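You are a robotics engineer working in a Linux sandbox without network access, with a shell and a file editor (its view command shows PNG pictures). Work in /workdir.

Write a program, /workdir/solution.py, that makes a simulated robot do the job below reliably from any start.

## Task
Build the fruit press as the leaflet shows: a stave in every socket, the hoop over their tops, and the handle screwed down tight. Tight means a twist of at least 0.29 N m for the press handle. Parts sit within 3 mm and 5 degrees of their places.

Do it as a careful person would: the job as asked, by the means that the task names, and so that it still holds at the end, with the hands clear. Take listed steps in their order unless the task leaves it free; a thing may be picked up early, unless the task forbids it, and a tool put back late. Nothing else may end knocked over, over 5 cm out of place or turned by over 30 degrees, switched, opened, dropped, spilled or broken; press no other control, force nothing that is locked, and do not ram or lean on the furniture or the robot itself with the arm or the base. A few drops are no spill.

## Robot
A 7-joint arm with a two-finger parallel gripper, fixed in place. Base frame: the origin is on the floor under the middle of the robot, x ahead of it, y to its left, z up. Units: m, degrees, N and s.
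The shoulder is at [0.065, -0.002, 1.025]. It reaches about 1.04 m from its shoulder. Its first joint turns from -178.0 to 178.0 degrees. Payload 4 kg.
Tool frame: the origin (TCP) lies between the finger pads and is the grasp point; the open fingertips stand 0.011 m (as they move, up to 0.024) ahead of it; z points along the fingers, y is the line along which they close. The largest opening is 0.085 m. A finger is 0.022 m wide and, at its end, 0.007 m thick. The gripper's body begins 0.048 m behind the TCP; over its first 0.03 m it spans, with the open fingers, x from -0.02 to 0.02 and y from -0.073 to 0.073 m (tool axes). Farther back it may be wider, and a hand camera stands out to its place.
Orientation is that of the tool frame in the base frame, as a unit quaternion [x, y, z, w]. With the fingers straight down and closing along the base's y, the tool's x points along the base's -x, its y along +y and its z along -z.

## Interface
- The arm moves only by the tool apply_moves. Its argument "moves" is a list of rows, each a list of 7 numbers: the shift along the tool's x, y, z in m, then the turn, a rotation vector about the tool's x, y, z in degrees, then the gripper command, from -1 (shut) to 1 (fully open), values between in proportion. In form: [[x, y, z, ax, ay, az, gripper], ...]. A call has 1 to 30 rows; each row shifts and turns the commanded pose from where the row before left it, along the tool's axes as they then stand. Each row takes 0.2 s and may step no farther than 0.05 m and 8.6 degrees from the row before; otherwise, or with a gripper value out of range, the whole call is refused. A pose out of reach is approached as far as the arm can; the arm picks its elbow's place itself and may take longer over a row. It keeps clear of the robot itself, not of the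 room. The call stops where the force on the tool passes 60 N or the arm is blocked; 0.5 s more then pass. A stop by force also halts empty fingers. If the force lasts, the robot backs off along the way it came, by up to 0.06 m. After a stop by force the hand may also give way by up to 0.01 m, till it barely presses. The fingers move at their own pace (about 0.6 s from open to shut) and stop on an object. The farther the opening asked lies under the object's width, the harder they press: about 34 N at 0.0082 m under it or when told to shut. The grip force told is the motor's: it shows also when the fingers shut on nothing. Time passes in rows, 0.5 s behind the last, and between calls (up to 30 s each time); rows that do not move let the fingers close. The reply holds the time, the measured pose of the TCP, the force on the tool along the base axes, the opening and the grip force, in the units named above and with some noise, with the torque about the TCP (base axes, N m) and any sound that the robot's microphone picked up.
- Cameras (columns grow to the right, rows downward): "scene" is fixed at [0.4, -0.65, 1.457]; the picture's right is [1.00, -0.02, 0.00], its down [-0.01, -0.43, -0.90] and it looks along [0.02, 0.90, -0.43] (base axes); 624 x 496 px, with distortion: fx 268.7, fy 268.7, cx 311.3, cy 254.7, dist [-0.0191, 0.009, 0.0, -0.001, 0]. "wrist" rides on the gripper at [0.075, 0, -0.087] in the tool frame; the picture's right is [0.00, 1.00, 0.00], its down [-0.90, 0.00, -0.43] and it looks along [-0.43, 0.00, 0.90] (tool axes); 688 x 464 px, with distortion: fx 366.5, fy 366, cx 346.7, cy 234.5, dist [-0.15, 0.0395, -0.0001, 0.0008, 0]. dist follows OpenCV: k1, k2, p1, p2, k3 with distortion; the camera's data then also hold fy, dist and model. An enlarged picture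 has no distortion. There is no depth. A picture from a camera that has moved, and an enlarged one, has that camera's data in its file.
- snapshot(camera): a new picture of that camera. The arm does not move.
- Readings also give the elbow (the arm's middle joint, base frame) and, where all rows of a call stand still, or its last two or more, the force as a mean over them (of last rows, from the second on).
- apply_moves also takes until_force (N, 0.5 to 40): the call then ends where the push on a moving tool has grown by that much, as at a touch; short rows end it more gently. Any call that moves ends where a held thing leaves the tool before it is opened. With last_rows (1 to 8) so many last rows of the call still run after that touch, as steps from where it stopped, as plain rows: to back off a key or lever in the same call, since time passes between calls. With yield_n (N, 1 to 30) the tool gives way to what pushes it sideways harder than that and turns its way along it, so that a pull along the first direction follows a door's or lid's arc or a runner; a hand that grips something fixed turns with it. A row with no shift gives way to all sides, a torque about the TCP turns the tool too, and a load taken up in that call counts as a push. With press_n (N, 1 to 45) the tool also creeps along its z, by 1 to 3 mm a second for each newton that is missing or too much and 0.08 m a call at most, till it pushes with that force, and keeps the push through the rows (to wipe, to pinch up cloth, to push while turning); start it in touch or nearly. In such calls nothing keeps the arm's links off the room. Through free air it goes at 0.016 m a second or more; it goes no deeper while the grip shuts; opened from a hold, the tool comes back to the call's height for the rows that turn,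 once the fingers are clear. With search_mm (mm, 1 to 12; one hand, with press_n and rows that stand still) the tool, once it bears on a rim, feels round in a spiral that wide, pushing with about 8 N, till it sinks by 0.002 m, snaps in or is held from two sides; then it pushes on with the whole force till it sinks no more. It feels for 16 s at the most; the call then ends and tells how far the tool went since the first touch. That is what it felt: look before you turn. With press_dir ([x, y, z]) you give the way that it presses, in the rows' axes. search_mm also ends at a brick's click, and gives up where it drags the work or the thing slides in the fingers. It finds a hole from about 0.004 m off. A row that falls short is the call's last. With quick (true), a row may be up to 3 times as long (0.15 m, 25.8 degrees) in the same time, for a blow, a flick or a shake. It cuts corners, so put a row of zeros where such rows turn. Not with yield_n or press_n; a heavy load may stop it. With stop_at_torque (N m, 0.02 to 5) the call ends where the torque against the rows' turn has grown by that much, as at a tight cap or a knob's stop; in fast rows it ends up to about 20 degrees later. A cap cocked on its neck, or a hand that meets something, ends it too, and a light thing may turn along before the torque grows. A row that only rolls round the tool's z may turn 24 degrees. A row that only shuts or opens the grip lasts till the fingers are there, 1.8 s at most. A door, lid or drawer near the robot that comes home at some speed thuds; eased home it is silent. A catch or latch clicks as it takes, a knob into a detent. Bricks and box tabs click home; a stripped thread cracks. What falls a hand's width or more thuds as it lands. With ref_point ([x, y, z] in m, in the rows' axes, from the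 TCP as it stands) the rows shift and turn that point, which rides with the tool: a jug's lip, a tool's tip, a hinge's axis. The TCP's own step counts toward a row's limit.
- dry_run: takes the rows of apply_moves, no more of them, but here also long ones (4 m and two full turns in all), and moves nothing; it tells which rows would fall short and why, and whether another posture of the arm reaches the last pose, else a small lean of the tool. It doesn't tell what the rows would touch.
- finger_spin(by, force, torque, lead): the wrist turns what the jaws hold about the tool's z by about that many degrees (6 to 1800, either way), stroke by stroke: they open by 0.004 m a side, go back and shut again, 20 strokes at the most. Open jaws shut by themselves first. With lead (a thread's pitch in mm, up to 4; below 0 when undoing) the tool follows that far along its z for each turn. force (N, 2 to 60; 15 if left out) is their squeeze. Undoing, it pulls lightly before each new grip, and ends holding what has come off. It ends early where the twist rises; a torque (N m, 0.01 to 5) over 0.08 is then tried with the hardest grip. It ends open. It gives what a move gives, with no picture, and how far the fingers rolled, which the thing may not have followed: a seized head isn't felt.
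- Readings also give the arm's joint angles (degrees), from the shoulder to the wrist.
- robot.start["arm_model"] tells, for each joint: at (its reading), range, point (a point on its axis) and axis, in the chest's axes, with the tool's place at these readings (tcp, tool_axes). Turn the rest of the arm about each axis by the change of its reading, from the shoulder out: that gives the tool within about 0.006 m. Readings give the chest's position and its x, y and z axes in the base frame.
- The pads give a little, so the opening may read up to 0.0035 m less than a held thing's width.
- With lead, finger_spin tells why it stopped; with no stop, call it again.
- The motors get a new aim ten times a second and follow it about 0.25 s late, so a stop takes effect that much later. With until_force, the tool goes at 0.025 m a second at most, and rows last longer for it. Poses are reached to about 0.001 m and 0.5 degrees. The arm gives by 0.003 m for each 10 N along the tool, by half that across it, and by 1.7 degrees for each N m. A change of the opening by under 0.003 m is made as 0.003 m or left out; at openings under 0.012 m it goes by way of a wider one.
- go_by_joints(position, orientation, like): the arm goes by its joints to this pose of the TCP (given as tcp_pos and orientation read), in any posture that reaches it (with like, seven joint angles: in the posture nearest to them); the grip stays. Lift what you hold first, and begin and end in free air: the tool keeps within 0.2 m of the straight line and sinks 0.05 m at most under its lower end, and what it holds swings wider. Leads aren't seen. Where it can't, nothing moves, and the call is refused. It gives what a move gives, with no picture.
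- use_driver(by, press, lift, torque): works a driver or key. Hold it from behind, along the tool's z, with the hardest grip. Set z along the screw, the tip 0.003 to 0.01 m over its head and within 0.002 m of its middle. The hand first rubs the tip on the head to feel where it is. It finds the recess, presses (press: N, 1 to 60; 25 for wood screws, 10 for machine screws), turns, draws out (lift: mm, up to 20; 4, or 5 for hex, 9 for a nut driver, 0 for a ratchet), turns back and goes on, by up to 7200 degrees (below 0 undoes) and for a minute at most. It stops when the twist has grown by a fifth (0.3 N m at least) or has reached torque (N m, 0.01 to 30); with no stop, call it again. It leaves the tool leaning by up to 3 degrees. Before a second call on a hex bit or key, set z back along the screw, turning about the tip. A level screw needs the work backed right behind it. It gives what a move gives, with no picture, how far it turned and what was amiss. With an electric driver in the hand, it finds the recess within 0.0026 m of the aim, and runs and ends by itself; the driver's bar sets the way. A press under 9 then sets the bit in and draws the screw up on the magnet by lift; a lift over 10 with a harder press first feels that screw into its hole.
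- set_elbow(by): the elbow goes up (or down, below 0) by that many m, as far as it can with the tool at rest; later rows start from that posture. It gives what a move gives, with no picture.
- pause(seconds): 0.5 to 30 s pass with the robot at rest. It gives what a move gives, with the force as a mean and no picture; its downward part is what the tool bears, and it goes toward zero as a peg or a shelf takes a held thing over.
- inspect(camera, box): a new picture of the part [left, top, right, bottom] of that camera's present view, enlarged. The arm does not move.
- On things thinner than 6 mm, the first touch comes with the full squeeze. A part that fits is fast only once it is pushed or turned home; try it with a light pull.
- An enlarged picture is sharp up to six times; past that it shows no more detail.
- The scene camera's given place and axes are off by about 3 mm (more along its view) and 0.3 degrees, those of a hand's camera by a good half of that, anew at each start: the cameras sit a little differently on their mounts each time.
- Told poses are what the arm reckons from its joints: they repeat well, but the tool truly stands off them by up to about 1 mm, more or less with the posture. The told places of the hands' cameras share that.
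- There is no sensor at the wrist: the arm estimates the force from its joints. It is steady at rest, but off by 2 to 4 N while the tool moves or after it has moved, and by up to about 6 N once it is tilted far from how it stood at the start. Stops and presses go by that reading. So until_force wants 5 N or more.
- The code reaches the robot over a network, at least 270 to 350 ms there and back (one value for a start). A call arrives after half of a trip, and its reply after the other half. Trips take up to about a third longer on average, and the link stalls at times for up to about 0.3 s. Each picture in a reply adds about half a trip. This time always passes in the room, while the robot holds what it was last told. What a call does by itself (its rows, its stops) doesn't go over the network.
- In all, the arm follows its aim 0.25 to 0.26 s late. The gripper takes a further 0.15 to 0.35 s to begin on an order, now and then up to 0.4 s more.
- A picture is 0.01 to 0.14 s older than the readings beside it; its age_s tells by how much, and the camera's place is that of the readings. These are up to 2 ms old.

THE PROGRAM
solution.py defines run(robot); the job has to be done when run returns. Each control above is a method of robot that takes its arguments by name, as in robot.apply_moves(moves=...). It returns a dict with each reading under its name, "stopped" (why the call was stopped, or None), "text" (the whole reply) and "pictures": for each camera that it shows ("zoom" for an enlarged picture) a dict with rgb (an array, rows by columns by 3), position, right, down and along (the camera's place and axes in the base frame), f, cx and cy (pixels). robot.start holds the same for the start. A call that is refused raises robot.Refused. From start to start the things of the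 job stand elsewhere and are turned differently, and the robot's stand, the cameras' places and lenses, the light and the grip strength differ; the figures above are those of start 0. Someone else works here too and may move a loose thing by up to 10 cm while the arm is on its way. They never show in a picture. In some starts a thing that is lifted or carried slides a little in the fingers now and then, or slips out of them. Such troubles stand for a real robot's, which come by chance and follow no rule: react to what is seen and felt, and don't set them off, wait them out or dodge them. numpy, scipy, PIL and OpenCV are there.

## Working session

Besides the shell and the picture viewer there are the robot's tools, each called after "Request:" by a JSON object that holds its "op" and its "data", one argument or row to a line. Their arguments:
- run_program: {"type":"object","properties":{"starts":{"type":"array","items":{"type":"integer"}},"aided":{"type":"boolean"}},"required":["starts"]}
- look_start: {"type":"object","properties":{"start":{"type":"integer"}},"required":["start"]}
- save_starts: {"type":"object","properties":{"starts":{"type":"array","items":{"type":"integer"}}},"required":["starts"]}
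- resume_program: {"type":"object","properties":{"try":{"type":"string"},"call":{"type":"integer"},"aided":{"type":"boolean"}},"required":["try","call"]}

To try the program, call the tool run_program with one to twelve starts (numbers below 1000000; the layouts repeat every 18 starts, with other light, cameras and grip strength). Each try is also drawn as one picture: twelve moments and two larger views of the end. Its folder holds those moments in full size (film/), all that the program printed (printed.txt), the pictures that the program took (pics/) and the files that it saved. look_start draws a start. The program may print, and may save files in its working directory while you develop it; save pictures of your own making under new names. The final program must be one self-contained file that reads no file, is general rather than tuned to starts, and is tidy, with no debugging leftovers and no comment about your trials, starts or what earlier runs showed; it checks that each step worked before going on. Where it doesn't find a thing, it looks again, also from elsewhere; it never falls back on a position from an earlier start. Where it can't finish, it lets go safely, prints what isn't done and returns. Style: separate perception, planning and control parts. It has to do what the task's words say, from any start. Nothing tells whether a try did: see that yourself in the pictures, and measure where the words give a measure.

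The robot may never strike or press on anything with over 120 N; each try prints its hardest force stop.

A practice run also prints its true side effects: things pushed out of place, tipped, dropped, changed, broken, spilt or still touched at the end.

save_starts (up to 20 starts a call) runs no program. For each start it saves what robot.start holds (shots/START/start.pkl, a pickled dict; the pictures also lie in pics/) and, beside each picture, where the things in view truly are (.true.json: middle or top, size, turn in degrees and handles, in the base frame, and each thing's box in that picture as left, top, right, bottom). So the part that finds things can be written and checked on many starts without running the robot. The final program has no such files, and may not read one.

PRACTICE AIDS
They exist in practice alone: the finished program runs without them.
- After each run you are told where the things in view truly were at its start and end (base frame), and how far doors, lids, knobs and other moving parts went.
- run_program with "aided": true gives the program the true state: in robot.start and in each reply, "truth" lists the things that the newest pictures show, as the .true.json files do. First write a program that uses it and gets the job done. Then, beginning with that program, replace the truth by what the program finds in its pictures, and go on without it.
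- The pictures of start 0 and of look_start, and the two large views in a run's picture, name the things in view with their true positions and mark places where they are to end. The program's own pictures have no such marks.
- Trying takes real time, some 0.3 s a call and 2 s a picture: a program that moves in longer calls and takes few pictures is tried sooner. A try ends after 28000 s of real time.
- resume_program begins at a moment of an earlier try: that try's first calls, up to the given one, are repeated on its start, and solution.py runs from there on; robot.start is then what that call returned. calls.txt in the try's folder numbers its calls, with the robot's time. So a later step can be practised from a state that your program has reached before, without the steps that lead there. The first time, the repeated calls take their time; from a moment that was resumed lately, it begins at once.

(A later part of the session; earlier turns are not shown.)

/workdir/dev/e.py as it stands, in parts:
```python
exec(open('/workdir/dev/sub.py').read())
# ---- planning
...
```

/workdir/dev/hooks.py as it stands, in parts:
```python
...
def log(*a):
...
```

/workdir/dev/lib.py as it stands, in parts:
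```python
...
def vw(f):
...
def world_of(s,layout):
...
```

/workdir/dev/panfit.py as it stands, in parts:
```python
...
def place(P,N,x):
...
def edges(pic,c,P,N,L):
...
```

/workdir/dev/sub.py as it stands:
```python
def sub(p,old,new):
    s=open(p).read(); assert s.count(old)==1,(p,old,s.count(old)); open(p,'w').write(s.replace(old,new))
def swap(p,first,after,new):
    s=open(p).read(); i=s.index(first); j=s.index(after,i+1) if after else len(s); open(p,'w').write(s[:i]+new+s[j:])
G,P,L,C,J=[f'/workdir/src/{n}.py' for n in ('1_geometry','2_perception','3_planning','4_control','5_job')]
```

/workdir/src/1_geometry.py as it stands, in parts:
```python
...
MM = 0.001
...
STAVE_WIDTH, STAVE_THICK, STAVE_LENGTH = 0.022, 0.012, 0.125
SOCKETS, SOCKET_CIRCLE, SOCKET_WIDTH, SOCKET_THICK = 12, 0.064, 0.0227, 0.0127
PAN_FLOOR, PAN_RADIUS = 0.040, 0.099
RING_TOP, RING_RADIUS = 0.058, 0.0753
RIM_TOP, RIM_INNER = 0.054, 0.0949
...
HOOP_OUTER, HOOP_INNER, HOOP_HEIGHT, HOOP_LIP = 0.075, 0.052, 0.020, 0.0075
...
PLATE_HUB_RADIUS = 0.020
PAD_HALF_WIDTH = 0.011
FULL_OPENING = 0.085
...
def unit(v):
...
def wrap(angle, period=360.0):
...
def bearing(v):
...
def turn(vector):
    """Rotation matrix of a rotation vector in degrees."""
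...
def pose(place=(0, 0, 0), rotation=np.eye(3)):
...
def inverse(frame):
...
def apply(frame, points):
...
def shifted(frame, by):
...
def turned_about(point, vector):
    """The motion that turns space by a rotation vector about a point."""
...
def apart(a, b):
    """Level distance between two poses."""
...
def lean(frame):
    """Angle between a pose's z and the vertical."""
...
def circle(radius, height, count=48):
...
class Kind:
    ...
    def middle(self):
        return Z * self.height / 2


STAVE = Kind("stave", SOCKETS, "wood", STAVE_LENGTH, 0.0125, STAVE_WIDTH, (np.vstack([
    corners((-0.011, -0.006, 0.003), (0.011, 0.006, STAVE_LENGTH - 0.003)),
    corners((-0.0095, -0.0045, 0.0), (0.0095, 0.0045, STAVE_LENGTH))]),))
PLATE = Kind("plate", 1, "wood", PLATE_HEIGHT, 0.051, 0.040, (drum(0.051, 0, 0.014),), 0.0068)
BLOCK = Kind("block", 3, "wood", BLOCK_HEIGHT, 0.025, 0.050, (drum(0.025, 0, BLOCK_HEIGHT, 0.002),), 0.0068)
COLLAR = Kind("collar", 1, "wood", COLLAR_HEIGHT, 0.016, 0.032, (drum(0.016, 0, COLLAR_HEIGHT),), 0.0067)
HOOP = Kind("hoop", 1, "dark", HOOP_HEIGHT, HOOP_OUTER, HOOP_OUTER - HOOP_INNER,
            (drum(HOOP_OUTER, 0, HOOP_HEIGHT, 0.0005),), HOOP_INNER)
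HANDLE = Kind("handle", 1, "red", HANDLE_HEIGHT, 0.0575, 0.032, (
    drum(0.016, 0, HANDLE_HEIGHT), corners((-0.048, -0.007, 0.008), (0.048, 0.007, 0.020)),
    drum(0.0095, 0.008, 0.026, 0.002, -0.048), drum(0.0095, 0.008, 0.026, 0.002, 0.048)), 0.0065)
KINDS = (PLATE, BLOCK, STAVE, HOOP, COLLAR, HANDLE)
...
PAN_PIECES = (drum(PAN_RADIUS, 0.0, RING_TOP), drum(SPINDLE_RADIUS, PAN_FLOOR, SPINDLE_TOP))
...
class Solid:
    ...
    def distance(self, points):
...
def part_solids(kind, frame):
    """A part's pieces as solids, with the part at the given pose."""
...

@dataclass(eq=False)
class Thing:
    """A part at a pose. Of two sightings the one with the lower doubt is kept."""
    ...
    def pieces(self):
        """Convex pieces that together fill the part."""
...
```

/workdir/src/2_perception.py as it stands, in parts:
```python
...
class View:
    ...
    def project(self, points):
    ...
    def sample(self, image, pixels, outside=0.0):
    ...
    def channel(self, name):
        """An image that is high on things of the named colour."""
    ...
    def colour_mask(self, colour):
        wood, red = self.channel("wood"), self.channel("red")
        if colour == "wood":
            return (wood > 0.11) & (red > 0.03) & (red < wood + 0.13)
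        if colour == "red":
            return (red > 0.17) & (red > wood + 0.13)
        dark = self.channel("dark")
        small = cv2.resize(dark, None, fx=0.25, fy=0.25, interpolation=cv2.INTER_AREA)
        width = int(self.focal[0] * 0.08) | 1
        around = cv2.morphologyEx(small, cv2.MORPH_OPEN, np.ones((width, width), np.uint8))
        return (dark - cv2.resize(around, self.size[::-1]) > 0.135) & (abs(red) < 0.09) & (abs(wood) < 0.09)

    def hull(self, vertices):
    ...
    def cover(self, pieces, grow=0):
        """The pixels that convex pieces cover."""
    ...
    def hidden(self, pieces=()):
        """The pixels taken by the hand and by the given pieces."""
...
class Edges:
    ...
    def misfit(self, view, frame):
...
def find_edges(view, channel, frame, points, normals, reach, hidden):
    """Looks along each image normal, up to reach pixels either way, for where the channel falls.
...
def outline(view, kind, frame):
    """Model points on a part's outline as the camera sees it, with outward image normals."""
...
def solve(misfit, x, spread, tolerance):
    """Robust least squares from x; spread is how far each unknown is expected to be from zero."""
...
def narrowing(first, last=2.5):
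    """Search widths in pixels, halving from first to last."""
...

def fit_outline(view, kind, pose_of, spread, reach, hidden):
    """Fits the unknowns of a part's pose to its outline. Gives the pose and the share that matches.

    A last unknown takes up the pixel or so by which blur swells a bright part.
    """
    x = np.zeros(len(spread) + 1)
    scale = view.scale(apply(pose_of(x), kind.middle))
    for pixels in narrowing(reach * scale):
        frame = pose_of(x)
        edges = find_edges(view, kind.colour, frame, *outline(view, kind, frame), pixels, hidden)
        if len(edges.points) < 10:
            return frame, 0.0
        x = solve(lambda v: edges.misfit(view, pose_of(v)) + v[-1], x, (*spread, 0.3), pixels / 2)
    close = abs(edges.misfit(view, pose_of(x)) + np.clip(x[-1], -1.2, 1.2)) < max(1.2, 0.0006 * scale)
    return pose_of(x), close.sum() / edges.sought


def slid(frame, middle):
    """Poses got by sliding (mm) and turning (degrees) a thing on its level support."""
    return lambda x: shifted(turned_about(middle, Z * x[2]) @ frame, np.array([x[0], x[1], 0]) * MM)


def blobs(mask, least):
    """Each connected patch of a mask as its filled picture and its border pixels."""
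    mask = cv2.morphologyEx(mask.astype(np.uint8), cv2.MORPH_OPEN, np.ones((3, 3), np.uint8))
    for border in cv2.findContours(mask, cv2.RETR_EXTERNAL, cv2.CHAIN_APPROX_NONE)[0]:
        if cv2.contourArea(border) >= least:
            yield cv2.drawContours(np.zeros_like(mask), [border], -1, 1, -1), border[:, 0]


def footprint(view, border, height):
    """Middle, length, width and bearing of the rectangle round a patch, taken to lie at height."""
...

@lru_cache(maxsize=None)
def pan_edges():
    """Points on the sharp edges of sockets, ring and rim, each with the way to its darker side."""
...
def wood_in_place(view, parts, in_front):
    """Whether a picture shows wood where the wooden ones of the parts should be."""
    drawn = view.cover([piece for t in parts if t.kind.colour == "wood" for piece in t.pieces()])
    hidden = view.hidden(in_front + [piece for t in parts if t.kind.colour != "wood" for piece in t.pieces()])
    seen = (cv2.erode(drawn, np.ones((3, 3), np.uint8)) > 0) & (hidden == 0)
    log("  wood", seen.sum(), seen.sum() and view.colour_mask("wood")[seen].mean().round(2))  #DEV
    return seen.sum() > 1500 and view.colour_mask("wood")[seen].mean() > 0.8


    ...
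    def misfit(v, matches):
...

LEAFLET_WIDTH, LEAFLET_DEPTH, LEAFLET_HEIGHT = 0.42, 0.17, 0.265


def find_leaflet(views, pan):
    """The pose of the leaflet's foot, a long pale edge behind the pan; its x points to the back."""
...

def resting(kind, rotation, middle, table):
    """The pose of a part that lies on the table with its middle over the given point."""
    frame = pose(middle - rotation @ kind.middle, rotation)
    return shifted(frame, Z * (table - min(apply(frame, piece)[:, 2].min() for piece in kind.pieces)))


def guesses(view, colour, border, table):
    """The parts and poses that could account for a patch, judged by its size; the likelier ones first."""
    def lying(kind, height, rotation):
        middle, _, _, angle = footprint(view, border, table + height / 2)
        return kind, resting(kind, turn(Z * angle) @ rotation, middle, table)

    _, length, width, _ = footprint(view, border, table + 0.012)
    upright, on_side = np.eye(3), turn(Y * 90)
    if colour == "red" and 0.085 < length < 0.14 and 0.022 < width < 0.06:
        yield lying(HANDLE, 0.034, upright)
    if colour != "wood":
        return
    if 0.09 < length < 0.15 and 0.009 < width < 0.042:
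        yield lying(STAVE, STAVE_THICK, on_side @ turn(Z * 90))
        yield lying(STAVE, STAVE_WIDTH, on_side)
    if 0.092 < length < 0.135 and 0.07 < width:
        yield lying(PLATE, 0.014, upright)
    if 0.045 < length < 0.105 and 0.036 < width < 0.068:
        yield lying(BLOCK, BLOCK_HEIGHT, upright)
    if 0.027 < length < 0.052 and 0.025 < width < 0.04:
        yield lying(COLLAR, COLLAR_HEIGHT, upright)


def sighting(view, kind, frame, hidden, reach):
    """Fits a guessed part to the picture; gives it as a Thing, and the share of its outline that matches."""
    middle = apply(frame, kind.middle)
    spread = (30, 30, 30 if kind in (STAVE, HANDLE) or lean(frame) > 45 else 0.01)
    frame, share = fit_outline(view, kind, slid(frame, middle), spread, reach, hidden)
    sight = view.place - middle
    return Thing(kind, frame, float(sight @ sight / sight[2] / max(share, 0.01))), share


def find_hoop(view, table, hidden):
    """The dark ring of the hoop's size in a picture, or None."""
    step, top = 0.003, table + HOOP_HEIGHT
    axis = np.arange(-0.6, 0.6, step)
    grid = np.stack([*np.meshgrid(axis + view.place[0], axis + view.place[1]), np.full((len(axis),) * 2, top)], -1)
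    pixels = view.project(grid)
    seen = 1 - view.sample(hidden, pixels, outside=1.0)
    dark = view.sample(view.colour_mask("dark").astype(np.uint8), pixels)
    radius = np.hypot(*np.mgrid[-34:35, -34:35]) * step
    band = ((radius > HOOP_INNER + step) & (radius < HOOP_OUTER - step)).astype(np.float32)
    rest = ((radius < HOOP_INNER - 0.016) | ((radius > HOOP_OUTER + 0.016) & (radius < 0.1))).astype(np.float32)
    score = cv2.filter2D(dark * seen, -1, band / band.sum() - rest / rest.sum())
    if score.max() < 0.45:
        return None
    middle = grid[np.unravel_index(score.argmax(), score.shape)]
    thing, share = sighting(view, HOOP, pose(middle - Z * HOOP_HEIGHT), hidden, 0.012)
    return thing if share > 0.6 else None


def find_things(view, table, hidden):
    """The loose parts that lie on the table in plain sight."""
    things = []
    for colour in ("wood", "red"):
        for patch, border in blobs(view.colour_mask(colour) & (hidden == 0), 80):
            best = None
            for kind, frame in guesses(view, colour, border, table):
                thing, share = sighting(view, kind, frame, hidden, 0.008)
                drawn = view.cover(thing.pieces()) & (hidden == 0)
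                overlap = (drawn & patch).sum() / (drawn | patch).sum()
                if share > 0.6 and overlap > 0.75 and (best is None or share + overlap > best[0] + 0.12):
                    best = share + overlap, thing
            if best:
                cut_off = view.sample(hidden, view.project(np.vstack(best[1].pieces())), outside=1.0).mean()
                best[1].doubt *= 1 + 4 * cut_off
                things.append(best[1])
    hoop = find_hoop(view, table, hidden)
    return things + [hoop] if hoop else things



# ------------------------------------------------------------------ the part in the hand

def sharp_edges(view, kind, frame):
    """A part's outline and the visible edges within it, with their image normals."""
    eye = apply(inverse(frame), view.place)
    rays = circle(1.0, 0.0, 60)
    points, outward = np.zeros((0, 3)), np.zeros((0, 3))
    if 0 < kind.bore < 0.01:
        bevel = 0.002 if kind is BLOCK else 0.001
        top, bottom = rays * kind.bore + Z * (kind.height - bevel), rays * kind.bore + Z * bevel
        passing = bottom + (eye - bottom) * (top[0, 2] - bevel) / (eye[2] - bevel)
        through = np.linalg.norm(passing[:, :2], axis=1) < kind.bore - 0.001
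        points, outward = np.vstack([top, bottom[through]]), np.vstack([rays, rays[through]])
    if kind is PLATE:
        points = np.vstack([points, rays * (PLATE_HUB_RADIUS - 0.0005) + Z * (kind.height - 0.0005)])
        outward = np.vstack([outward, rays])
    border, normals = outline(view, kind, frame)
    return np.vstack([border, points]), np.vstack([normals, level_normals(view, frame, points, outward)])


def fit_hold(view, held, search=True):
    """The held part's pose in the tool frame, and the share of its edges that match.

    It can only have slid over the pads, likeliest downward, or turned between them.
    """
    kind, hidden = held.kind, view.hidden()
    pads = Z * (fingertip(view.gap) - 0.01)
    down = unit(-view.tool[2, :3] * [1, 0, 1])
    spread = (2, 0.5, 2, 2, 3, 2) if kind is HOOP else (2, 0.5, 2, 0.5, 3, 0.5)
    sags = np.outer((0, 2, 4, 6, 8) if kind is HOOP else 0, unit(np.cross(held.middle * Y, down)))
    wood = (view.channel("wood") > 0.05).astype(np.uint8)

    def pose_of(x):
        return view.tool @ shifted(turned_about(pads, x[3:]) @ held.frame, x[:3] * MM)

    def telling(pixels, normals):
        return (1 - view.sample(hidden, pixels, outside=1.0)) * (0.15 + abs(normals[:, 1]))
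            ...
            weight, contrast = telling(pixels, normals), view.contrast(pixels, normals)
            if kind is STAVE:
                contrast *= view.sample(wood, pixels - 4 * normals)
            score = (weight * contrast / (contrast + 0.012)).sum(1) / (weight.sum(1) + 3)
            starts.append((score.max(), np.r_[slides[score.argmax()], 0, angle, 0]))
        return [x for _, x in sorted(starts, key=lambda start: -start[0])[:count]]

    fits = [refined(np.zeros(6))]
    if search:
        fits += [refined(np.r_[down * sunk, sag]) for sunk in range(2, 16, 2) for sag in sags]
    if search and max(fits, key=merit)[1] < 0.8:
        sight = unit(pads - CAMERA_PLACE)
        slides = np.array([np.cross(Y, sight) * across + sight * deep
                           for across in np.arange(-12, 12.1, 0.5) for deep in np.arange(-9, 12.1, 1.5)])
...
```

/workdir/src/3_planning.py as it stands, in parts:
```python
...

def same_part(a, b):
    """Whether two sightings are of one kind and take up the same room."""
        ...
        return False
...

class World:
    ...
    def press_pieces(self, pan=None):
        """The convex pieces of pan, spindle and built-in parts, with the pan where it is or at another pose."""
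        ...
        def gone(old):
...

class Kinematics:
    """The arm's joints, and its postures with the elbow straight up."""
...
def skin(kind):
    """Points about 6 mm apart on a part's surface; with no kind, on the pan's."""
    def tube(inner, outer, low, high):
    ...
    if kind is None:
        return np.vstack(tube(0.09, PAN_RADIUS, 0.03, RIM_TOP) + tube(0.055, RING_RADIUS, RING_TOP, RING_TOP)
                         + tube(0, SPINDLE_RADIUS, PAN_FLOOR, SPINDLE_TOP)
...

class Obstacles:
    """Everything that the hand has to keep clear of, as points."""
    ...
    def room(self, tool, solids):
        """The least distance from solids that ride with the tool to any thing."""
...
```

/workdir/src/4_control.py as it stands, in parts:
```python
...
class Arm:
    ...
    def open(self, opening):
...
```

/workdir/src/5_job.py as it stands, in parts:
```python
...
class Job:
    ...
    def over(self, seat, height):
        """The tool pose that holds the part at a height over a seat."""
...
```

View /workdir/pics/m.png

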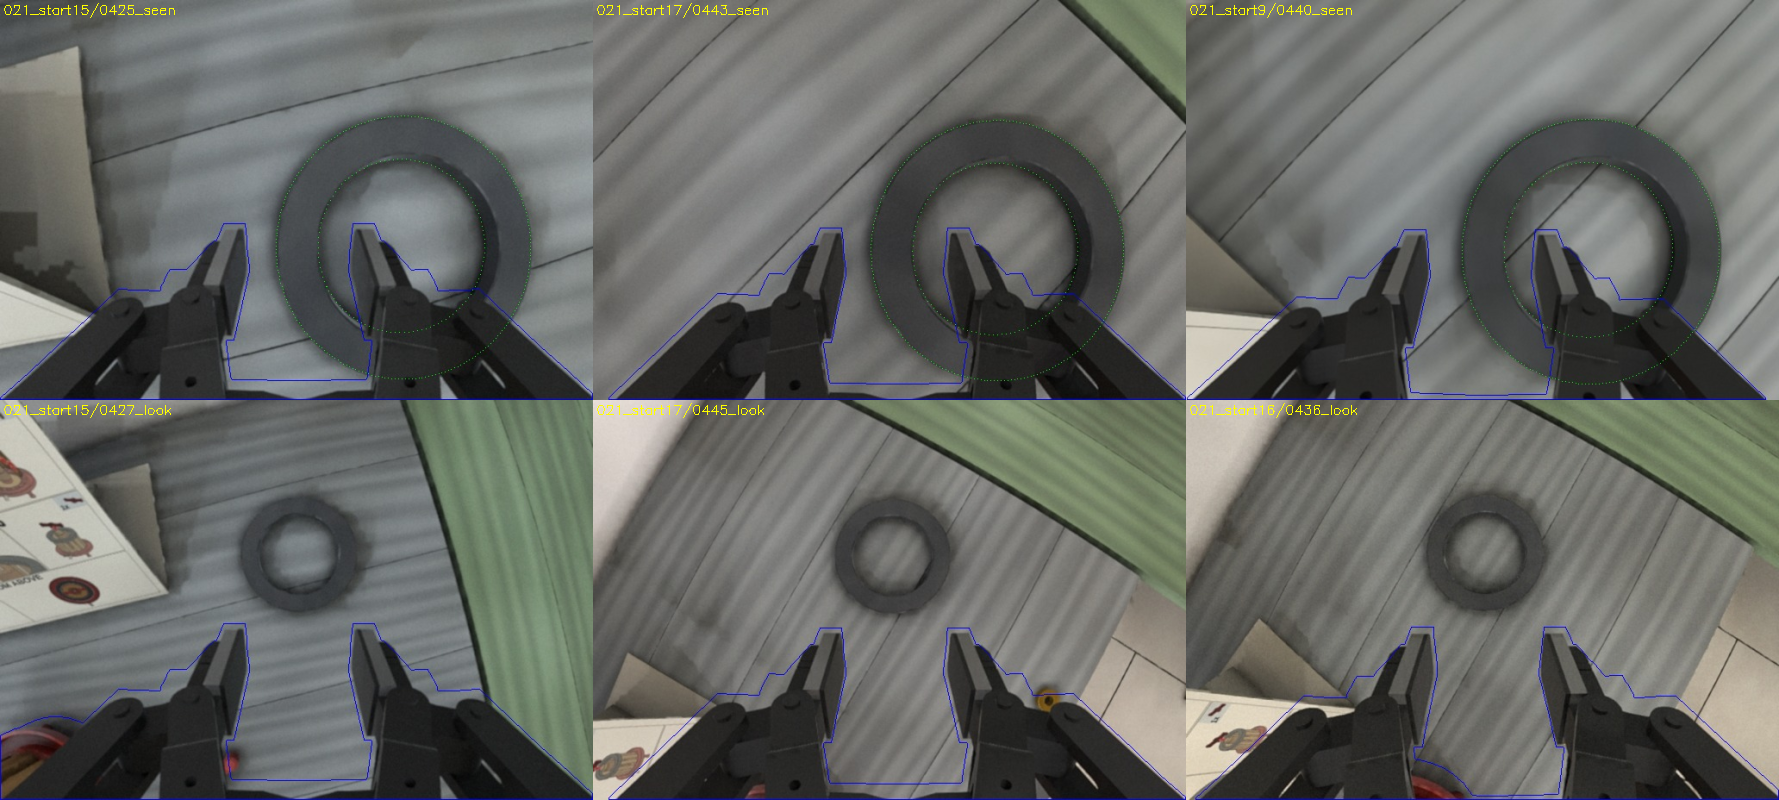

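```bash
cd /workdir && cat > dev/ed.py <<'EOF'
exec(open('/workdir/dev/sub.py').read())
swap(P,'def find_hoop','def find_things','''def hoop_spokes(view, frame, hidden):
    """For each spoke that is in sight, whether the hoop's top is darker there than the table on both its sides."""
    pixels = view.project(apply(frame, [circle(r, HOOP_HEIGHT, 72) for r in (0.028, 0.038, 0.058, 0.069, 0.09, 0.1)]))
    inside, top, outside = view.sample(view.channel("dark"), pixels).reshape(3, 2, -1).min(1)
    tint = np.maximum(abs(view.sample(view.channel("wood"), pixels)), abs(view.sample(view.channel("red"), pixels)))
    seen = (view.sample(hidden, pixels, outside=1.0) < 0.5).all(0)
    return ((top - np.maximum(inside, outside) > 0.04) & (tint[2:4].max(0) < 0.09))[seen]


def find_hoop(view, table, hidden):
    """The dark ring of the hoop's size in a picture, or None."""
    step, top = 0.004, table + HOOP_HEIGHT
    axis = np.arange(-0.6, 0.6, step)
    grid = np.stack([*np.meshgrid(axis + view.place[0], axis + view.place[1]), np.full((len(axis),) * 2, top)], -1)
    pixels = view.project(grid)
    seen, dark = 1 - view.sample(hidden, pixels, outside=1.0), view.sample(view.channel("dark"), pixels)
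    radius = np.hypot(*np.mgrid[-25:26, -25:26]) * step
    means, enough = [], True
    for low, high in ((0.02, HOOP_INNER - 0.008), (HOOP_INNER, HOOP_OUTER), (HOOP_OUTER + 0.008, 0.1)):
        band = ((radius > low) & (radius < high)).astype(np.float32)
        count = cv2.filter2D(seen, -1, band)
        enough &= count > 0.4 * band.sum()
        means.append(cv2.filter2D(dark * seen, -1, band) / (count + 1e-3))
    score = np.where(enough, means[1] - np.maximum(means[0], means[2]), 0)
    peaks = (score == cv2.dilate(score, np.ones((15, 15), np.uint8))) & (score > 0.03)
    for middle in grid[peaks][np.argsort(-score[peaks])[:5]]:
        frame = pose(middle - Z * HOOP_HEIGHT)
        spokes = hoop_spokes(view, frame, hidden)
        if len(spokes) > 30 and spokes.mean() > 0.75:
            thing, share = sighting(view, HOOP, frame, hidden, 0.008)
            if share > 0.6:
                thing.doubt *= 72 / len(spokes)
                return thing
    return None


''')
sub(P,'''    close = abs(edges.misfit(view, pose_of(x)) + np.clip(x[-1], -1.2, 1.2)) < max(1.2, 0.0006 * scale)
''','''    tolerance = max(1.2, 0.0006 * scale) * (2.5 if kind.colour == "dark" else 1)
    close = abs(edges.misfit(view, pose_of(x)) + np.clip(x[-1], -1.2, 1.2)) < tolerance
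''')
sub(P,'''    A last unknown takes up the pixel or so by which blur swells a bright part.
''','''    A last unknown takes up the pixel or so by which blur swells a bright part. A dark part runs into its shadow.
''')
sub(P,'''        if colour == "red":
            return (red > 0.17) & (red > wood + 0.13)
        dark = self.channel("dark")
        small = cv2.resize(dark, None, fx=0.25, fy=0.25, interpolation=cv2.INTER_AREA)
        width = int(self.focal[0] * 0.08) | 1
        around = cv2.morphologyEx(small, cv2.MORPH_OPEN, np.ones((width, width), np.uint8))
        return (dark - cv2.resize(around, self.size[::-1]) > 0.135) & (abs(red) < 0.09) & (abs(wood) < 0.09)
''','''        return (red > 0.17) & (red > wood + 0.13)
''')
EOF
python3 dev/ed.py; cat > dev/t.py <<'EOF'
exec(open('/workdir/dev/lib.py').read())
import os
from multiprocessing import Pool
def one(d):
    rows=[]
    fs=sorted(glob.glob(d+'/*_look.jpg'))
    L=[]
    for f in fs:
        p=f.replace('_look.jpg','.pkl')
        s=pickle.load(open(p,'rb'))['state']
        h=[fr for n,fr,_ in s['loose'] if n=='hoop']
        if h: L.append(h[0][:3,3])
    if not L: return d,None
    c=np.median(L,0)
    for f in fs:
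        v,s=vw(f.replace('_look.jpg','.pkl')); w,_=world_of(s,0)
        if any(n=='hoop' for n,_,_ in s['built']+s['held']): break
        hid=v.hidden(w.press_pieces())
        sp=hoop_spokes(v,pose(c),hid)
        if len(sp)<5 and np.random.rand()<0.8: continue
        t=time.time(); h=find_hoop(v,w.table,hid); t=time.time()-t
        sh=sighting(v,HOOP,pose(c),hid,0.006)[1] if len(sp)>5 else 0
        rows.append((f[-13:-9],len(sp),round(float(sp.mean()),2) if len(sp) else 0,round(float(sh),2),None if h is None else round(float(np.linalg.norm(h.frame[:3,3]-c)*1000),1),round(float(np.linalg.norm(v.place-c)),2),t))
    return d,rows
with Pool(2) as p:
    for d,rows in p.map(one,sorted(glob.glob('/workdir/runs/021*'))+[f'/workdir/runs/019_start{s}' for s in (1,2,3,7,10,11)]):
        print(d[-11:],rows and [r[:6] for r in rows if r[1]>15 or r[4] is not None][:9], rows and round(np.mean([r[6] for r in rows]),2))
EOF
python3 dev/t.py
```

```text
/021_start0 [('0027', 23, 1.0, 0.91, None, 0.65), ('0029', 72, 1.0, 0.99, 2.7, 0.53), ('0031', 72, 1.0, 0.92, 2.5, 0.48), ('0034', 72, 0.97, 0.84, 1.7, 0.27), ('0055', 40, 0.9, 0.83, 0.0, 0.32), ('0429', 37, 1.0, 0.92, 1.9, 0.2)] 0.04
021_start12 [('0029', 45, 1.0, 0.96, 2.1, 0.51), ('0031', 72, 1.0, 0.93, 2.1, 0.48), ('0070', 31, 1.0, 0.83, None, 0.28), ('0103', 49, 0.0, 0.59, None, 0.54), ('0129', 72, 0.0, 0.65, None, 0.51), ('0155', 72, 0.0, 0.63, None, 0.52), ('0182', 49, 0.0, 0.66, None, 0.49), ('0413', 36, 1.0, 0.83, 1.8, 0.2)] 0.04
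021_start13 [('0029', 72, 1.0, 0.9, 1.7, 0.56), ('0031', 72, 1.0, 0.9, 2.2, 0.51), ('0034', 41, 0.63, 0.79, None, 0.34), ('0054', 57, 0.67, 0.73, None, 0.39), ('0083', 27, 1.0, 0.76, None, 0.27), ('0104', 72, 0.0, 0.63, None, 0.49), ('0146', 72, 0.0, 0.51, None, 0.49), ('0432', 36, 1.0, 0.87, 2.0, 0.2)] 0.04
021_start14 [('0029', 72, 1.0, 0.89, 1.1, 0.54), ('0031', 72, 1.0, 0.91, 1.5, 0.48), ('0034', 40, 0.95, 0.79, 0.0, 0.28), ('0107', 72, 0.0, 0.61, None, 0.5), ('0133', 72, 0.0, 0.65, None, 0.5), ('0451', 36, 1.0, 0.86, 1.3, 0.2)] 0.04
021_start15 [('0031', 60, 1.0, 0.86, 1.0, 0.54), ('0069', 29, 1.0, 0.81, 0.1, 0.32), ('0425', 36, 1.0, 0.79, 2.4, 0.2), ('0427', 72, 1.0, 0.86, 2.0, 0.43), ('0437', 60, 1.0, 0.87, 1.3, 0.54), ('0439', 35, 1.0, 0.8, None, 0.2), ('0441', 72, 1.0, 0.85, 2.3, 0.43), ('0451', 60, 1.0, 0.85, 1.3, 0.54), ('0453', 35, 1.0, 0.81, None, 0.2)] 0.04
021_start16 [('0029', 59, 1.0, 0.91, 0.8, 0.58), ('0031', 72, 1.0, 0.9, 1.4, 0.5), ('0034', 27, 1.0, 0.79, None, 0.26), ('0070', 46, 1.0, 0.8, 0.0, 0.29), ('0106', 51, 0.29, 0.27, None, 0.67), ('0434', 37, 1.0, 0.82, 1.8, 0.2), ('0436', 72, 1.0, 0.83, 1.3, 0.43), ('0444', 41, 1.0, 0.97, 1.1, 0.58), ('0446', 72, 1.0, 0.86, 1.1, 0.5)] 0.04
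021_start17 [('0029', 42, 1.0, 0.89, 1.8, 0.52), ('0031', 72, 1.0, 0.91, 2.0, 0.48), ('0082', 21, 1.0, 0.87, None, 0.28), ('0102', 72, 0.0, 0.63, None, 0.53), ('0128', 63, 0.0, 0.62, None, 0.53), ('0155', 41, 0.0, 0.69, None, 0.74), ('0235', 51, 0.0, 0.79, None, 0.74), ('0272', 52, 0.0, 0.84, None, 0.79), ('0299', 35, 0.0, 0.7, None, 0.78)] 0.04
/021_start4 [('0029', 72, 0.78, 0.95, 2.2, 0.64), ('0031', 72, 1.0, 0.92, 0.5, 0.54), ('0034', 55, 0.49, 0.71, None, 0.35), ('0056', 35, 0.0, 0.64, None, 0.5), ('0104', 72, 0.0, 0.57, None, 0.5), ('0130', 72, 0.0, 0.57, None, 0.5), ('0156', 72, 0.0, 0.55, None, 0.5), ('0285', 23, 0.0, 0.38, None, 0.74), ('0421', 37, 0.92, 0.83, 1.8, 0.2)] 0.04
/021_start5 [('0027', 24, 1.0, 0.99, None, 0.71), ('0031', 72, 1.0, 0.89, 2.0, 0.5), ('0034', 21, 1.0, 0.82, None, 0.26), ('0055', 19, 1.0, 0.82, None, 0.38), ('0069', 39, 1.0, 0.86, 0.0, 0.28), ('0103', 41, 0.0, 0.51, None, 0.4), ('0130', 42, 0.0, 0.62, None, 0.4), ('0183', 16, 0.0, 0.75, None, 0.7)] 0.04
/021_start6 [('0029', 72, 1.0, 0.84, 2.0, 0.52), ('0031', 72, 1.0, 0.82, 1.5, 0.5), ('0086', 19, 0.84, 0.72, None, 0.29), ('0109', 72, 0.0, 0.37, None, 0.42), ('0116', 30, 1.0, 0.82, 0.0, 0.38), ('0135', 72, 0.0, 0.85, None, 0.67), ('0164', 34, 0.0, 0.59, None, 0.7), ('0216', 58, 0.0, 0.76, None, 0.78), ('0330', 58, 0.0, 0.87, None, 0.77)] 0.04
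/021_start8 [('0027', 31, 1.0, 0.82, None, 0.71), ('0031', 72, 1.0, 0.94, 1.2, 0.52), ('0034', 25, 1.0, 0.81, None, 0.28), ('0055', 63, 0.43, 0.74, None, 0.39), ('0069', 25, 1.0, 0.83, None, 0.32), ('0104', 50, 0.0, 0.62, None, 0.42), ('0130', 20, 0.0, 0.0, None, 0.71), ('0434', 20, 1.0, 0.92, None, 0.2)] 0.04
/021_start9 [('0029', 72, 1.0, 0.97, 0.2, 0.54), ('0031', 72, 1.0, 0.82, 0.9, 0.48), ('0069', 35, 1.0, 0.87, 0.0, 0.29), ('0082', 19, 1.0, 0.9, None, 0.25), ('0139', 33, 0.0, 0.76, None, 0.65), ('0440', 38, 1.0, 0.88, 1.8, 0.2), ('0442', 72, 1.0, 0.94, 1.2, 0.43), ('0444', 37, 1.0, 0.86, 2.0, 0.2), ('0446', 72, 1.0, 0.9, 1.3, 0.43)] 0.04
/019_start1 [('0025', 57, 1.0, 0.92, 1.5, 0.56), ('0027', 72, 1.0, 0.95, 0.0, 0.49), ('0139', 29, 0.0, 0.48, None, 0.67), ('0165', 28, 0.0, 0.35, None, 0.66), ('0440', 36, 0.97, 0.93, 0.5, 0.2)] 0.04
/019_start2 [('0025', 72, 1.0, 0.92, 1.5, 0.53), ('0027', 72, 1.0, 0.93, 0.0, 0.5), ('0050', 20, 1.0, 0.88, None, 0.26)] 0.04
/019_start3 [('0023', 26, 1.0, 0.95, None, 0.67), ('0025', 72, 1.0, 0.9, 1.6, 0.54), ('0027', 72, 1.0, 0.99, 0.0, 0.48)] 0.04
/019_start7 [('0025', 72, 1.0, 0.9, 1.8, 0.56), ('0027', 72, 1.0, 0.92, 3.1, 0.51), ('0030', 19, 1.0, 0.86, None, 0.33)] 0.04
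019_start10 [('0025', 72, 1.0, 0.93, 1.0, 0.51), ('0027', 72, 1.0, 0.96, 1.0, 0.49), ('0030', 44, 0.95, 0.75, 1.5, 0.31)] 0.05
019_start11 [('0025', 72, 1.0, 0.92, 1.0, 0.52), ('0027', 72, 1.0, 0.92, 0.0, 0.5), ('0056', 20, 1.0, 0.83, None, 0.56), ('0105', 72, 0.0, 0.58, None, 0.5), ('0131', 72, 0.0, 0.56, None, 0.5), ('0157', 72, 0.0, 0.51, None, 0.49)] 0.04
```

```bash
cd /workdir && cat > dev/ed.py <<'EOF'
exec(open('/workdir/dev/sub.py').read())
# ---------- geometry
s=open(L).read(); i=s.index('@lru_cache(maxsize=None)\ndef skin'); j=s.index('class Obstacles'); skin=s[i:j]; open(L,'w').write(s[:i]+s[j:])
sub(G,'@dataclass(eq=False)\nclass Thing:',skin.replace('tube(0.09, PAN_RADIUS, 0.03, RIM_TOP)','tube(0.09, PAN_RADIUS, PAN_LEGS, RIM_TOP)')+'@dataclass(eq=False)\nclass Thing:')
sub(G,'PAN_FLOOR, PAN_RADIUS = 0.040, 0.099','PAN_LEGS, PAN_FLOOR, PAN_RADIUS = 0.030, 0.040, 0.099')
sub(G,'PAD_HALF_WIDTH = 0.011','LEAFLET_WIDTH, LEAFLET_DEPTH, LEAFLET_HEIGHT = 0.42, 0.17, 0.265\nPAD_HALF_WIDTH = 0.011')
sub(P,'LEAFLET_WIDTH, LEAFLET_DEPTH, LEAFLET_HEIGHT = 0.42, 0.17, 0.265\n\n\n','')
sub(G,'''        return Z * self.height / 2
''','''        return Z * self.height / 2

    @property
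    def rests(self):
        """The rotations with which it stands firm and ready for use; a stave may also lie."""
        ways = [0 * X, 180 * X, 90 * X, 270 * X, 90 * Y, 270 * Y]
        return [turn(way) for way in ways[:{"stave": 6, "block": 2, "collar": 2}.get(self.name, 1)]]
''')
s=open(G).read().rstrip('\n')+'''

    def flipped(self):
        """The same part with its other end called its foot."""
        return Thing(self.kind, self.frame @ turned_about(self.kind.middle, X * 180), self.doubt)

    def right_way_up(self):
        return self.flipped() if len(self.kind.rests) > 1 and self.frame[2, 2] < 0 else self


def all_pieces(things):
    return [piece for thing in things for piece in thing.pieces()]


def resting(kind, rotation, middle, table):
    """The pose of a part that lies on the table with its middle over the given point."""
    frame = pose(middle - rotation @ kind.middle, rotation)
    return shifted(frame, Z * (table - min(apply(frame, piece)[:, 2].min() for piece in kind.pieces)))


def settled(thing, table):
    """A part's pose laid exactly on the table; None if it is too far from that, being propped up or fallen over."""
    kind, rotation = thing.kind, thing.frame[:3, :3]
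    up = max((rotation @ rest[2] for rest in kind.rests), key=lambda v: v[2])
    level = turn(unit(np.cross(up, Z) + X * 1e-9) * np.degrees(np.arccos(np.clip(up[2], -1, 1))))
    frame = resting(kind, level @ rotation, thing.middle, table)
    return frame if abs(apply(frame - thing.frame, np.vstack(kind.pieces))[:, 2]).max() < 0.0035 else None


'''
open(G,'w').write(s)
swap(P,'def resting(kind','def guesses','')
# ---------- perception
swap(P,'def fit_outline','def slid','''def fit_outline(sights, kind, pose_of, spread, reach):
    """Fits the unknowns of a part's pose to its outline in (view, hidden pixels) pairs.

    Gives the pose, and for each view how many points of the outline match and how many were sought.
    A last unknown takes up the pixel or so by which blur swells a bright part. A dark part runs into its shadow.
    """
    x = np.zeros(len(spread) + 1)
    scale = np.median([view.scale(apply(pose_of(x), kind.middle)) for view, _ in sights])

    def misfits(v):
        return [edges.misfit(view, pose_of(v)) + v[-1] for edges, (view, _) in zip(matches, sights)]

    for pixels in narrowing(reach * scale):
        frame = pose_of(x)
        matches = [find_edges(view, kind.colour, frame, *outline(view, kind, frame), pixels, hidden)
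                   for view, hidden in sights]
        if sum(len(edges.points) for edges in matches) < 10:
            break
        x = solve(lambda v: np.concatenate(misfits(v)), x, (*spread, 0.3), pixels / 2)
    x[-1] = np.clip(x[-1], -1.2, 1.2)
    tolerance = max(1.2, 0.0006 * scale) * (2.5 if kind.colour == "dark" else 1)
    close = [np.sum(abs(errors) < tolerance) for errors in misfits(x)]
    return pose_of(x), np.array(close), np.array([edges.sought for edges in matches])


''')
sub(P,'''def blobs(mask, least):''','''def tumbled(frame, pivot):
    """Poses got by shifting (mm) and turning (degrees) a thing in any way."""
    return lambda x: shifted(turned_about(pivot, x[3:6]) @ frame, x[:3] * MM)


def blobs(mask, least):''')
sub(P,'''    frame, share = fit_outline(view, kind, slid(frame, middle), spread, reach, hidden)
    sight = view.place - middle
    return Thing(kind, frame, float(sight @ sight / sight[2] / max(share, 0.01))), share
''','''    frame, close, sought = fit_outline([(view, hidden)], kind, slid(frame, middle), spread, reach)
    share, sight = close[0] / max(sought[0], 20), view.place - middle
    return Thing(kind, frame, float(sight @ sight / max(sight[2] * share, 0.001))), share
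''')
swap(P,'''    return things + [hoop] if hoop else things
''','''def sharp_edges''','''    return things + [hoop] if hoop else things


def presence(view, thing, hidden):
    """The share of a part's place in a picture that looks like the part; None where too little of it is in sight."""
    if thing.kind is HOOP:
        spokes = hoop_spokes(view, thing.frame, hidden)
        return spokes.mean() if len(spokes) > 15 and unit(view.place - thing.middle)[2] > 0.75 else None
    drawn = view.cover(thing.pieces())
    seen = (drawn > 0) & (hidden == 0)
    if seen.sum() < max(150, 0.5 * drawn.sum()) or view.sample(drawn, view.project(thing.middle[None]))[0] < 1:
        return None
    return view.colour_mask(thing.kind.colour)[seen].mean()


def shown_gone(view, thing, hidden):
    share = presence(view, thing, hidden)
    return share is not None and share < 0.4


# ------------------------------------------------------------------ parts that have fallen anyhow

def behind_pan(view, pan, points):
    """Which of the points the pan hides from the camera."""
    hidden = False
    for level in (PAN_LEGS, RIM_TOP):
        share = (pan[2, 3] + level - points[..., 2]) / (view.place[2] - points[..., 2])
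        crossing = points + share[..., None] * (view.place - points) - pan[:3, 3]
        hidden |= (share > 0) & (np.hypot(crossing[..., 0], crossing[..., 1]) < PAN_RADIUS)
    return hidden


def hidden_by_pan(view, pan, thing):
    """The pixels in which the pan hides a part, or cannot be told from it."""
    points = apply(thing.frame, skin(thing.kind))
    behind = apply(pan, PAN_PIECES[0]) if thing.kind.colour == "red" else points[behind_pan(view, pan, points)]
    return view.cover([behind] if len(behind) > 2 else [], grow=5)


def fit_freely(sights, pan, thing):
    """Fits a part in any pose to several pictures. Gives it, and the numbers of matching and of sought points."""
    sights = [(view, hidden | hidden_by_pan(view, pan, thing)) for view, hidden in sights]
    frame, close, sought = fit_outline(sights, thing.kind, tumbled(thing.frame, thing.middle), (10,) * 6, 0.006)
    return Thing(thing.kind, frame, 0.3), close, sought


def likely_poses(sights, pan, kind, near):
    """Poses in which a part would show its colour in all pictures that can see it, by a random climb."""
    maps = [cv2.GaussianBlur(np.where(hidden, 0, np.where(view.colour_mask(kind.colour), 1, -2)).astype(np.float32),
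                             (0, 0), 1.0) for view, hidden in sights]

    def evidence(points):
        return np.array([view.sample(image, view.project(points)) * ~behind_pan(view, pan, points)
                         for (view, _), image in zip(sights, maps)])

    def merit(places, turns):
        points = places[:, None] + body @ turns.as_matrix().transpose(0, 2, 1)
        return np.where(points[..., 2] > pan[2, 3] - 0.001, evidence(points).sum(0), -2.0).mean(1)

    axis = np.arange(-0.25, 0.25, 0.007)
    grid = np.stack(np.meshgrid(near[0] + axis, near[1] + axis, pan[2, 3] + np.arange(0.005, 0.21, 0.007)), -1)
    votes = evidence(grid)
    seeds = grid[((votes > 0.5).sum(0) >= 2) & (votes.min(0) > -0.5)]
    if len(seeds) < 4:
        return []
    chance, count = np.random.default_rng(0), 400
    body = 0.9 * (chance.choice(skin(kind), 50) - kind.middle)
    places, turns = chance.choice(seeds, count), Rotation.from_quat(chance.normal(size=(count, 4)))
    merits = merit(places, turns)
    for step, size in enumerate(np.geomspace(1, 0.08, 150)):
        if step % 30 == 29:
            best = np.argsort(-merits)[:len(merits) // 2]
            places, turns, merits = places[best], turns[best], merits[best]
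        jumps = chance.normal(size=(len(merits), 6)) * (chance.random((len(merits), 6)) < 0.4) * size
        new = places + turns.apply(jumps[:, :3] * 0.025), turns * Rotation.from_rotvec(jumps[:, 3:] * 0.7)
        better = (tried := merit(*new)) > merits
        places, merits = np.where(better[:, None], new[0], places), np.maximum(tried, merits)
        turns = Rotation.from_quat(np.where(better[:, None], new[1].as_quat(), turns.as_quat()))
    best = np.argsort(-merits)[:5]
    log("  hunt", kind.name, len(seeds), merits[best], (places[best[0]] * 1000).round())  #DEV
    return [pose(places[i], turns[i].as_matrix()) @ pose(-kind.middle) for i in best if merits[i] > 0.25]


def find_stray(sights, pan, kind, near):
    """A part of a kind that lies, leans or stands anyhow near a point, outside the hidden pixels; or None."""
    fits = [fit_freely(sights, pan, Thing(kind, frame @ pose(rotation=turn(Z * roll))))
            for frame in likely_poses(sights, pan, kind, near) for roll in ((0, 45, 90, 135) if kind is STAVE else (0,))]
    if not fits:
        return None
    thing, close, sought = fit_freely(sights, pan, max(fits, key=lambda fit: 2 * fit[1].sum() - fit[2].sum())[0])
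    log("  stray", P(thing.frame), close, sought)  #DEV
    return thing if close.sum() > 0.6 * sought.sum() and np.sum(close > 12) >= 2 else None


# ------------------------------------------------------------------ the part in the hand, and in its place

''')
sub(P,'''    def pose_of(x):
        return view.tool @ shifted(turned_about(pads, x[3:]) @ held.frame, x[:3] * MM)
''','''    def pose_of(x):
        return view.tool @ tumbled(held.frame, pads)(x)
''')
sub(P,'def fit_hold(view, held, search=True):','def fit_hold(view, held, enough=0.92):')
sub(P,'''    It can only have slid over the pads, likeliest downward, or turned between them.
''','''    It can only have slid over the pads, likeliest downward, or turned between them.
    That is looked into unless enough of its edges are where they were.
''')
sub(P,'''    if search:
        fits +=''','''    if fits[0][1] < enough:
        fits +=''')
sub(P,'if search and max(fits, key=merit)[1] < 0.8:','if max(fits, key=merit)[1] < min(enough, 0.8):')
s=open(P).read().rstrip('\n')+'''


def seat_share(views, thing, others):
    """The share of a part's edges that pictures show in its place, give or take the play of its seat."""
    close = sought = 0
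    pose_of = tumbled(thing.frame, thing.frame[:3, 3])
    for view in views:
        far = np.linalg.norm(thing.middle - view.place)
        hidden = view.hidden([piece for piece in others if np.linalg.norm(piece.mean(0) - view.place) < far])
        x = np.zeros(6)
        for reach in narrowing(0.003 * view.scale(thing.middle), 1.5):
            edges = find_edges(view, None, pose_of(x), *sharp_edges(view, thing.kind, pose_of(x)), reach, hidden)
            x = solve(lambda v: edges.misfit(view, pose_of(v)), x, (0.5, 0.5, 0.5, 1, 1, 1), (reach + 1) / 2)
        close += np.sum(abs(edges.misfit(view, pose_of(np.clip(x, -3, 3)))) < 1.2)
        sought += edges.sought
        log("    seat", x, edges.sought)  #DEV
    return close / max(sought, 30)


def handle_turn(view, handle):
    """By how many degrees the handle on the spindle is turned from where it is thought to be; or None."""
    hidden, red = view.hidden(), view.colour_mask("red").astype(np.uint8)
    bar = np.array([[s * r, y, 0.02] for y in (0, -0.016, 0.016) for s in (-1, 1) for r in np.arange(0.02, 0.056, 0.004)])

    def merit(angle):
        pixels = view.project(apply(handle.frame @ pose(rotation=turn(Z * angle)), bar)).reshape(3, -1, 2)
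        on, *beside = view.sample(red, pixels)
        return np.sum(on - np.mean(beside, 0)) - abs(angle) / 90

    frame = handle.frame @ pose(rotation=turn(Z * max(range(-90, 90, 3), key=merit)))
    seen, share = sighting(view, HANDLE, frame, hidden, 0.006)
    log("  handle", P(inverse(handle.frame) @ seen.frame), round(share, 2))  #DEV
    if share < 0.45 or apart(seen.frame, handle.frame) > 0.006:
        return None
    return wrap(bearing(seen.frame[:3, 0]) - bearing(handle.frame[:3, 0]), 180)


# ------------------------------------------------------------------ what is known

def same_part(a, b):
    """Whether two sightings are of one kind and take up the same room."""
    if a.kind is not b.kind:
        return False
    core = np.outer(np.linspace(0.05, 0.95, 10), Z * STAVE_LENGTH) if a.kind is STAVE else [a.kind.middle]
    return part_solids(b.kind, b.frame)[0].distance(apply(a.frame, core)).min() < 0.002


class World:
    """The pan, the leaflet and the loose parts; in the pan's frame, the parts built in and the one that is due."""

    def __init__(self):
        self.pan = self.leaflet = self.area = self.due = None
        self.loose, self.built = [], []

    @property
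    def table(self):
        return self.pan[2, 3]

    def placed(self, part):
        return Thing(part.kind, self.pan @ part.frame)

    def press_parts(self):
        return [self.placed(part) for part in self.built]

    def press_pieces(self, pan=None):
        """The convex pieces of pan, spindle and built-in parts, with the pan where it is or at another pose."""
        return [apply(self.pan if pan is None else pan, piece) for piece in (*PAN_PIECES, *all_pieces(self.built))]

    def leaflet_pieces(self):
        sheet = [(u * LEAFLET_DEPTH, s * (LEAFLET_WIDTH / 2 + 0.02), u * LEAFLET_HEIGHT) for u in (0, 1) for s in (-1, 1)]
        return [] if self.leaflet is None else [apply(self.leaflet, sheet)]

    def explained(self, view, but=None):
        """The pixels taken by the hand and by all that is known, but for the pan itself and for one loose part."""
        others = [t for t in self.loose if but is None or not same_part(t, but)]
        return view.hidden(self.press_pieces()[1:] + self.leaflet_pieces() + all_pieces(others))

    def left(self, kind):
        return kind.count - sum(t.kind is kind for t in self.built)

    def of_kind(self, kind):
        """The loose parts of a kind: the surest sightings, and no more of them than are left."""
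        return sorted((t for t in self.loose if t.kind is kind), key=lambda t: t.doubt)[:self.left(kind)]

    def missing(self):
        return [kind for kind in KINDS if len(self.of_kind(kind)) < self.left(kind)]

    def askew(self, thing):
        return settled(thing, self.table) is None

    def add(self, thing):
        thing = thing.right_way_up()
        if not self.askew(thing):
            thing.frame = settled(thing, self.table)
        self.forget(thing)
        self.loose.append(thing)

    def forget(self, thing):
        self.loose = [t for t in self.loose if not same_part(t, thing)]

    def on_table(self, point):
        """How far a point lies inside the part of the table where things were seen."""
        return cv2.pointPolygonTest(self.area, (float(point[0]), float(point[1])), True)

    def note_area(self):
        self.loose = [t for kind in KINDS for t in self.of_kind(kind)]
        points = all_pieces(self.loose) + self.press_pieces()
        self.area = cv2.convexHull(np.vstack(points)[:, :2].astype(np.float32))

    def plausible(self, point, beyond=0.2):
        """Whether a part could lie at a point, at most that far beyond the known part of the table."""
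        if np.linalg.norm(point - self.pan[:3, 3]) > 0.75 or (self.area is not None and self.on_table(point) < -beyond):
            return False
        if self.leaflet is None:
            return True
        x, y, _ = apply(inverse(self.leaflet), point)
        return x < 0 or (abs(y) > LEAFLET_WIDTH / 2 and x < 0.3)

    def take_in(self, view, hidden, things):
        """Adds what one picture shows, and forgets what it shows to be gone."""
        kept = [old for old in self.loose if not shown_gone(view, old, hidden)]
        for new in things:
            if self.left(new.kind) and self.plausible(new.middle, 0.2 if new.doubt < 1.0 else 0.0):
                twins = [old for old in kept if same_part(old, new)]
                better = [old for old in twins if old.doubt < 0.7 * new.doubt or self.askew(old)]
                kept = [old for old in kept if old not in twins] + (better or [new])
        self.loose = kept
        self.loose = [t for t in kept if t.doubt < 1.0 or t in self.of_kind(t.kind)]

    def reconcile(self, views, near):
        """Checks the loose parts against pictures of a place from several sides, and seeks the missing ones there."""
        for old in sorted(self.loose, key=lambda t: -t.doubt):
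            if old in self.loose and old.kind is not HOOP and np.linalg.norm(old.middle - near) < 0.3:
                thing, close, sought = fit_freely([(v, self.explained(v, old)) for v in views], self.pan, old)
                if np.sum(sought > 15) >= 2:
                    self.loose.remove(old)
                    if close.sum() > 0.6 * sought.sum():
                        self.add(thing)
                    if close.sum() < 0.75 * sought.sum() or self.askew(thing): log("  check", old.kind.name, (old.middle * 1000).round(), ((thing.middle - old.middle) * 1000).round(1), self.askew(thing), close, sought)  #DEV
        for kind in KINDS:
            for _ in range(0 if kind is HOOP else self.left(kind) - len(self.of_kind(kind))):
                sights = [(v, self.explained(v) | v.cover(self.press_pieces()[:kind is HANDLE], 5)) for v in views]
                thing = find_stray(sights, self.pan, kind, near)
                if thing is None or not self.plausible(thing.middle):
                    break
                self.add(thing)
        if self.due is not None:
            self._adopt(views)

    def _adopt(self, views):
        """Counts the part that is due as built in, if it turns out to be in its place."""
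        seat = self.placed(self.due)
        there = [t for t in self.loose if t.kind is seat.kind and lean(t.frame) < 5
                 and np.linalg.norm(t.middle - seat.middle) < 0.0035]
        if there or (seat.kind in self.missing() and seat_share(views, seat, self.press_pieces()[1:]) > 0.6):
            self.forget(seat)
            self.build_in()

    def build_in(self):
        self.built.append(self.due)
        self.due = None

    def unexplained(self, views):
        """The places on the table where pictures show wood or paint that no known part accounts for, largest first."""
        patches = []
        for view in views:
            hidden = cv2.dilate(self.explained(view) | view.cover(self.press_pieces()), np.ones((7, 7), np.uint8))
            for _, border in blobs((view.colour_mask("wood") | view.colour_mask("red")) & (hidden == 0), 60):
                middle, length, width, _ = footprint(view, border, self.table + 0.012)
                if length < 0.3 and width > 0.008 and self.plausible(middle, 0.12):
                    patches.append((length * width, middle))
        places = []
        for _, middle in sorted(patches, key=lambda patch: -patch[0]):
            if all(np.linalg.norm(middle - other) > 0.1 for other in places):
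                places.append(middle)
        return places


'''
open(P,'w').write(s)
swap(L,'def same_part','class Kinematics','')
sub(P,'''    drawn = view.cover([piece for t in parts if t.kind.colour == "wood" for piece in t.pieces()])
    hidden = view.hidden(in_front + [piece for t in parts if t.kind.colour != "wood" for piece in t.pieces()])
''','''    drawn = view.cover(all_pieces(t for t in parts if t.kind.colour == "wood"))
    hidden = view.hidden(in_front + all_pieces(t for t in parts if t.kind.colour != "wood"))
''')
EOF
cp -r src src_bak3; python3 dev/ed.py; python3 dev/slips.py 017 019 020 021 | cut -c1-170 | head -40
```

```text
/017_start1 38 SLIP plate [643. 260. 756.] tilt 50  after 3.5 s [-30.   5. 103.]
/019_start0 46 slide plate [770. 222. 757.] tilt 50  1.09 1.48 -3.85 0.92
019_start10 46 slide plate [ 630. -174.  755.] tilt  -0.33 -0.02 3.31 0.92
019_start11 53 SLIP block [447. 257. 760.] tilt 50  after 3.5 s [ 18.  73. 127.]
/019_start3 85 slide block [ 504. -456.  757.] tilt  -0.98 5.04 0.24 0.97
/019_start7 210 SLIP stave [624. 233. 802.] tilt 0 q after 3.2 s [ 52. -73.  76.]
/019_start7 245 SLIP stave [496. 348. 746.] tilt 30  after 1.5 s [ 0. -0. 40.]
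/020_start2 143 slide stave [418.  87. 803.] tilt 0 q -3.46 -4.3 -3.23 0.93
/020_start2 190 slide stave [418.  87. 803.] tilt 0 q -3.22 -4.85 -0.67 0.96
/020_start3 168 SLIP collar [ 436. -317.  746.] tilt after 1.3 s [ 0.  1. 40.]
/020_start3 177 SLIP collar [ 436. -318.  746.] tilt after 3.1 s [46. 31. 73.]
/020_start8 177 slide collar [675. -41. 746.] tilt 0  -0.65 -0.45 10.64 0.93
/020_start9 80 SLIP block [587.  16. 759.] tilt 36  after 3.6 s [-64. 208. 227.]
/020_start9 149 slide stave [453. 162. 804.] tilt 0 q -3.19 -5.49 0.72 0.97
/020_start9 177 slide stave [663. 252. 804.] tilt 0 q 5.44 5.61 -1.79 0.77
/021_start0 435 slide hoop [919. 147. 751.] tilt 30 q 1.73 4.87 4.16 0.53
/021_start0 440 slide hoop [919. 147. 751.] tilt 30 q 1.37 -0.65 -6.31 0.88
021_start13 130 SLIP stave [664. 250. 747.] tilt 40  after 12.1 s [-128. -131.  146.]
021_start13 314 slide stave [581. 313. 803.] tilt 0 q 3.83 4.76 -2.28 0.85
021_start13 398 slide stave [641. 253. 803.] tilt 0 q 6.33 2.06 8.24 0.53
021_start17 128 slide stave [646. 183. 746.] tilt 40  -1.93 1.65 -3.16 0.95
021_start17 155 slide stave [465. 174. 746.] tilt 30  -1.76 1.48 -3.26 0.95
021_start17 260 SLIP stave [461. 241. 746.] tilt 35  after 7.1 s [ 30. -34. 122.]
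/021_start6 229 slide stave [501. 348. 803.] tilt 0 q 3.17 3.99 -0.7 0.97
/021_start6 318 SLIP stave [454. 443. 746.] tilt 35  after 11.2 s [  23. -110.   89.]
/021_start6 359 SLIP stave [488. 563. 746.] tilt 35  after 1.4 s [ 0. -0. 41.]
/021_start8 440 slide hoop [1038.  -44.  750.] tilt 5 -6.46 3.07 2.58 0.75
```

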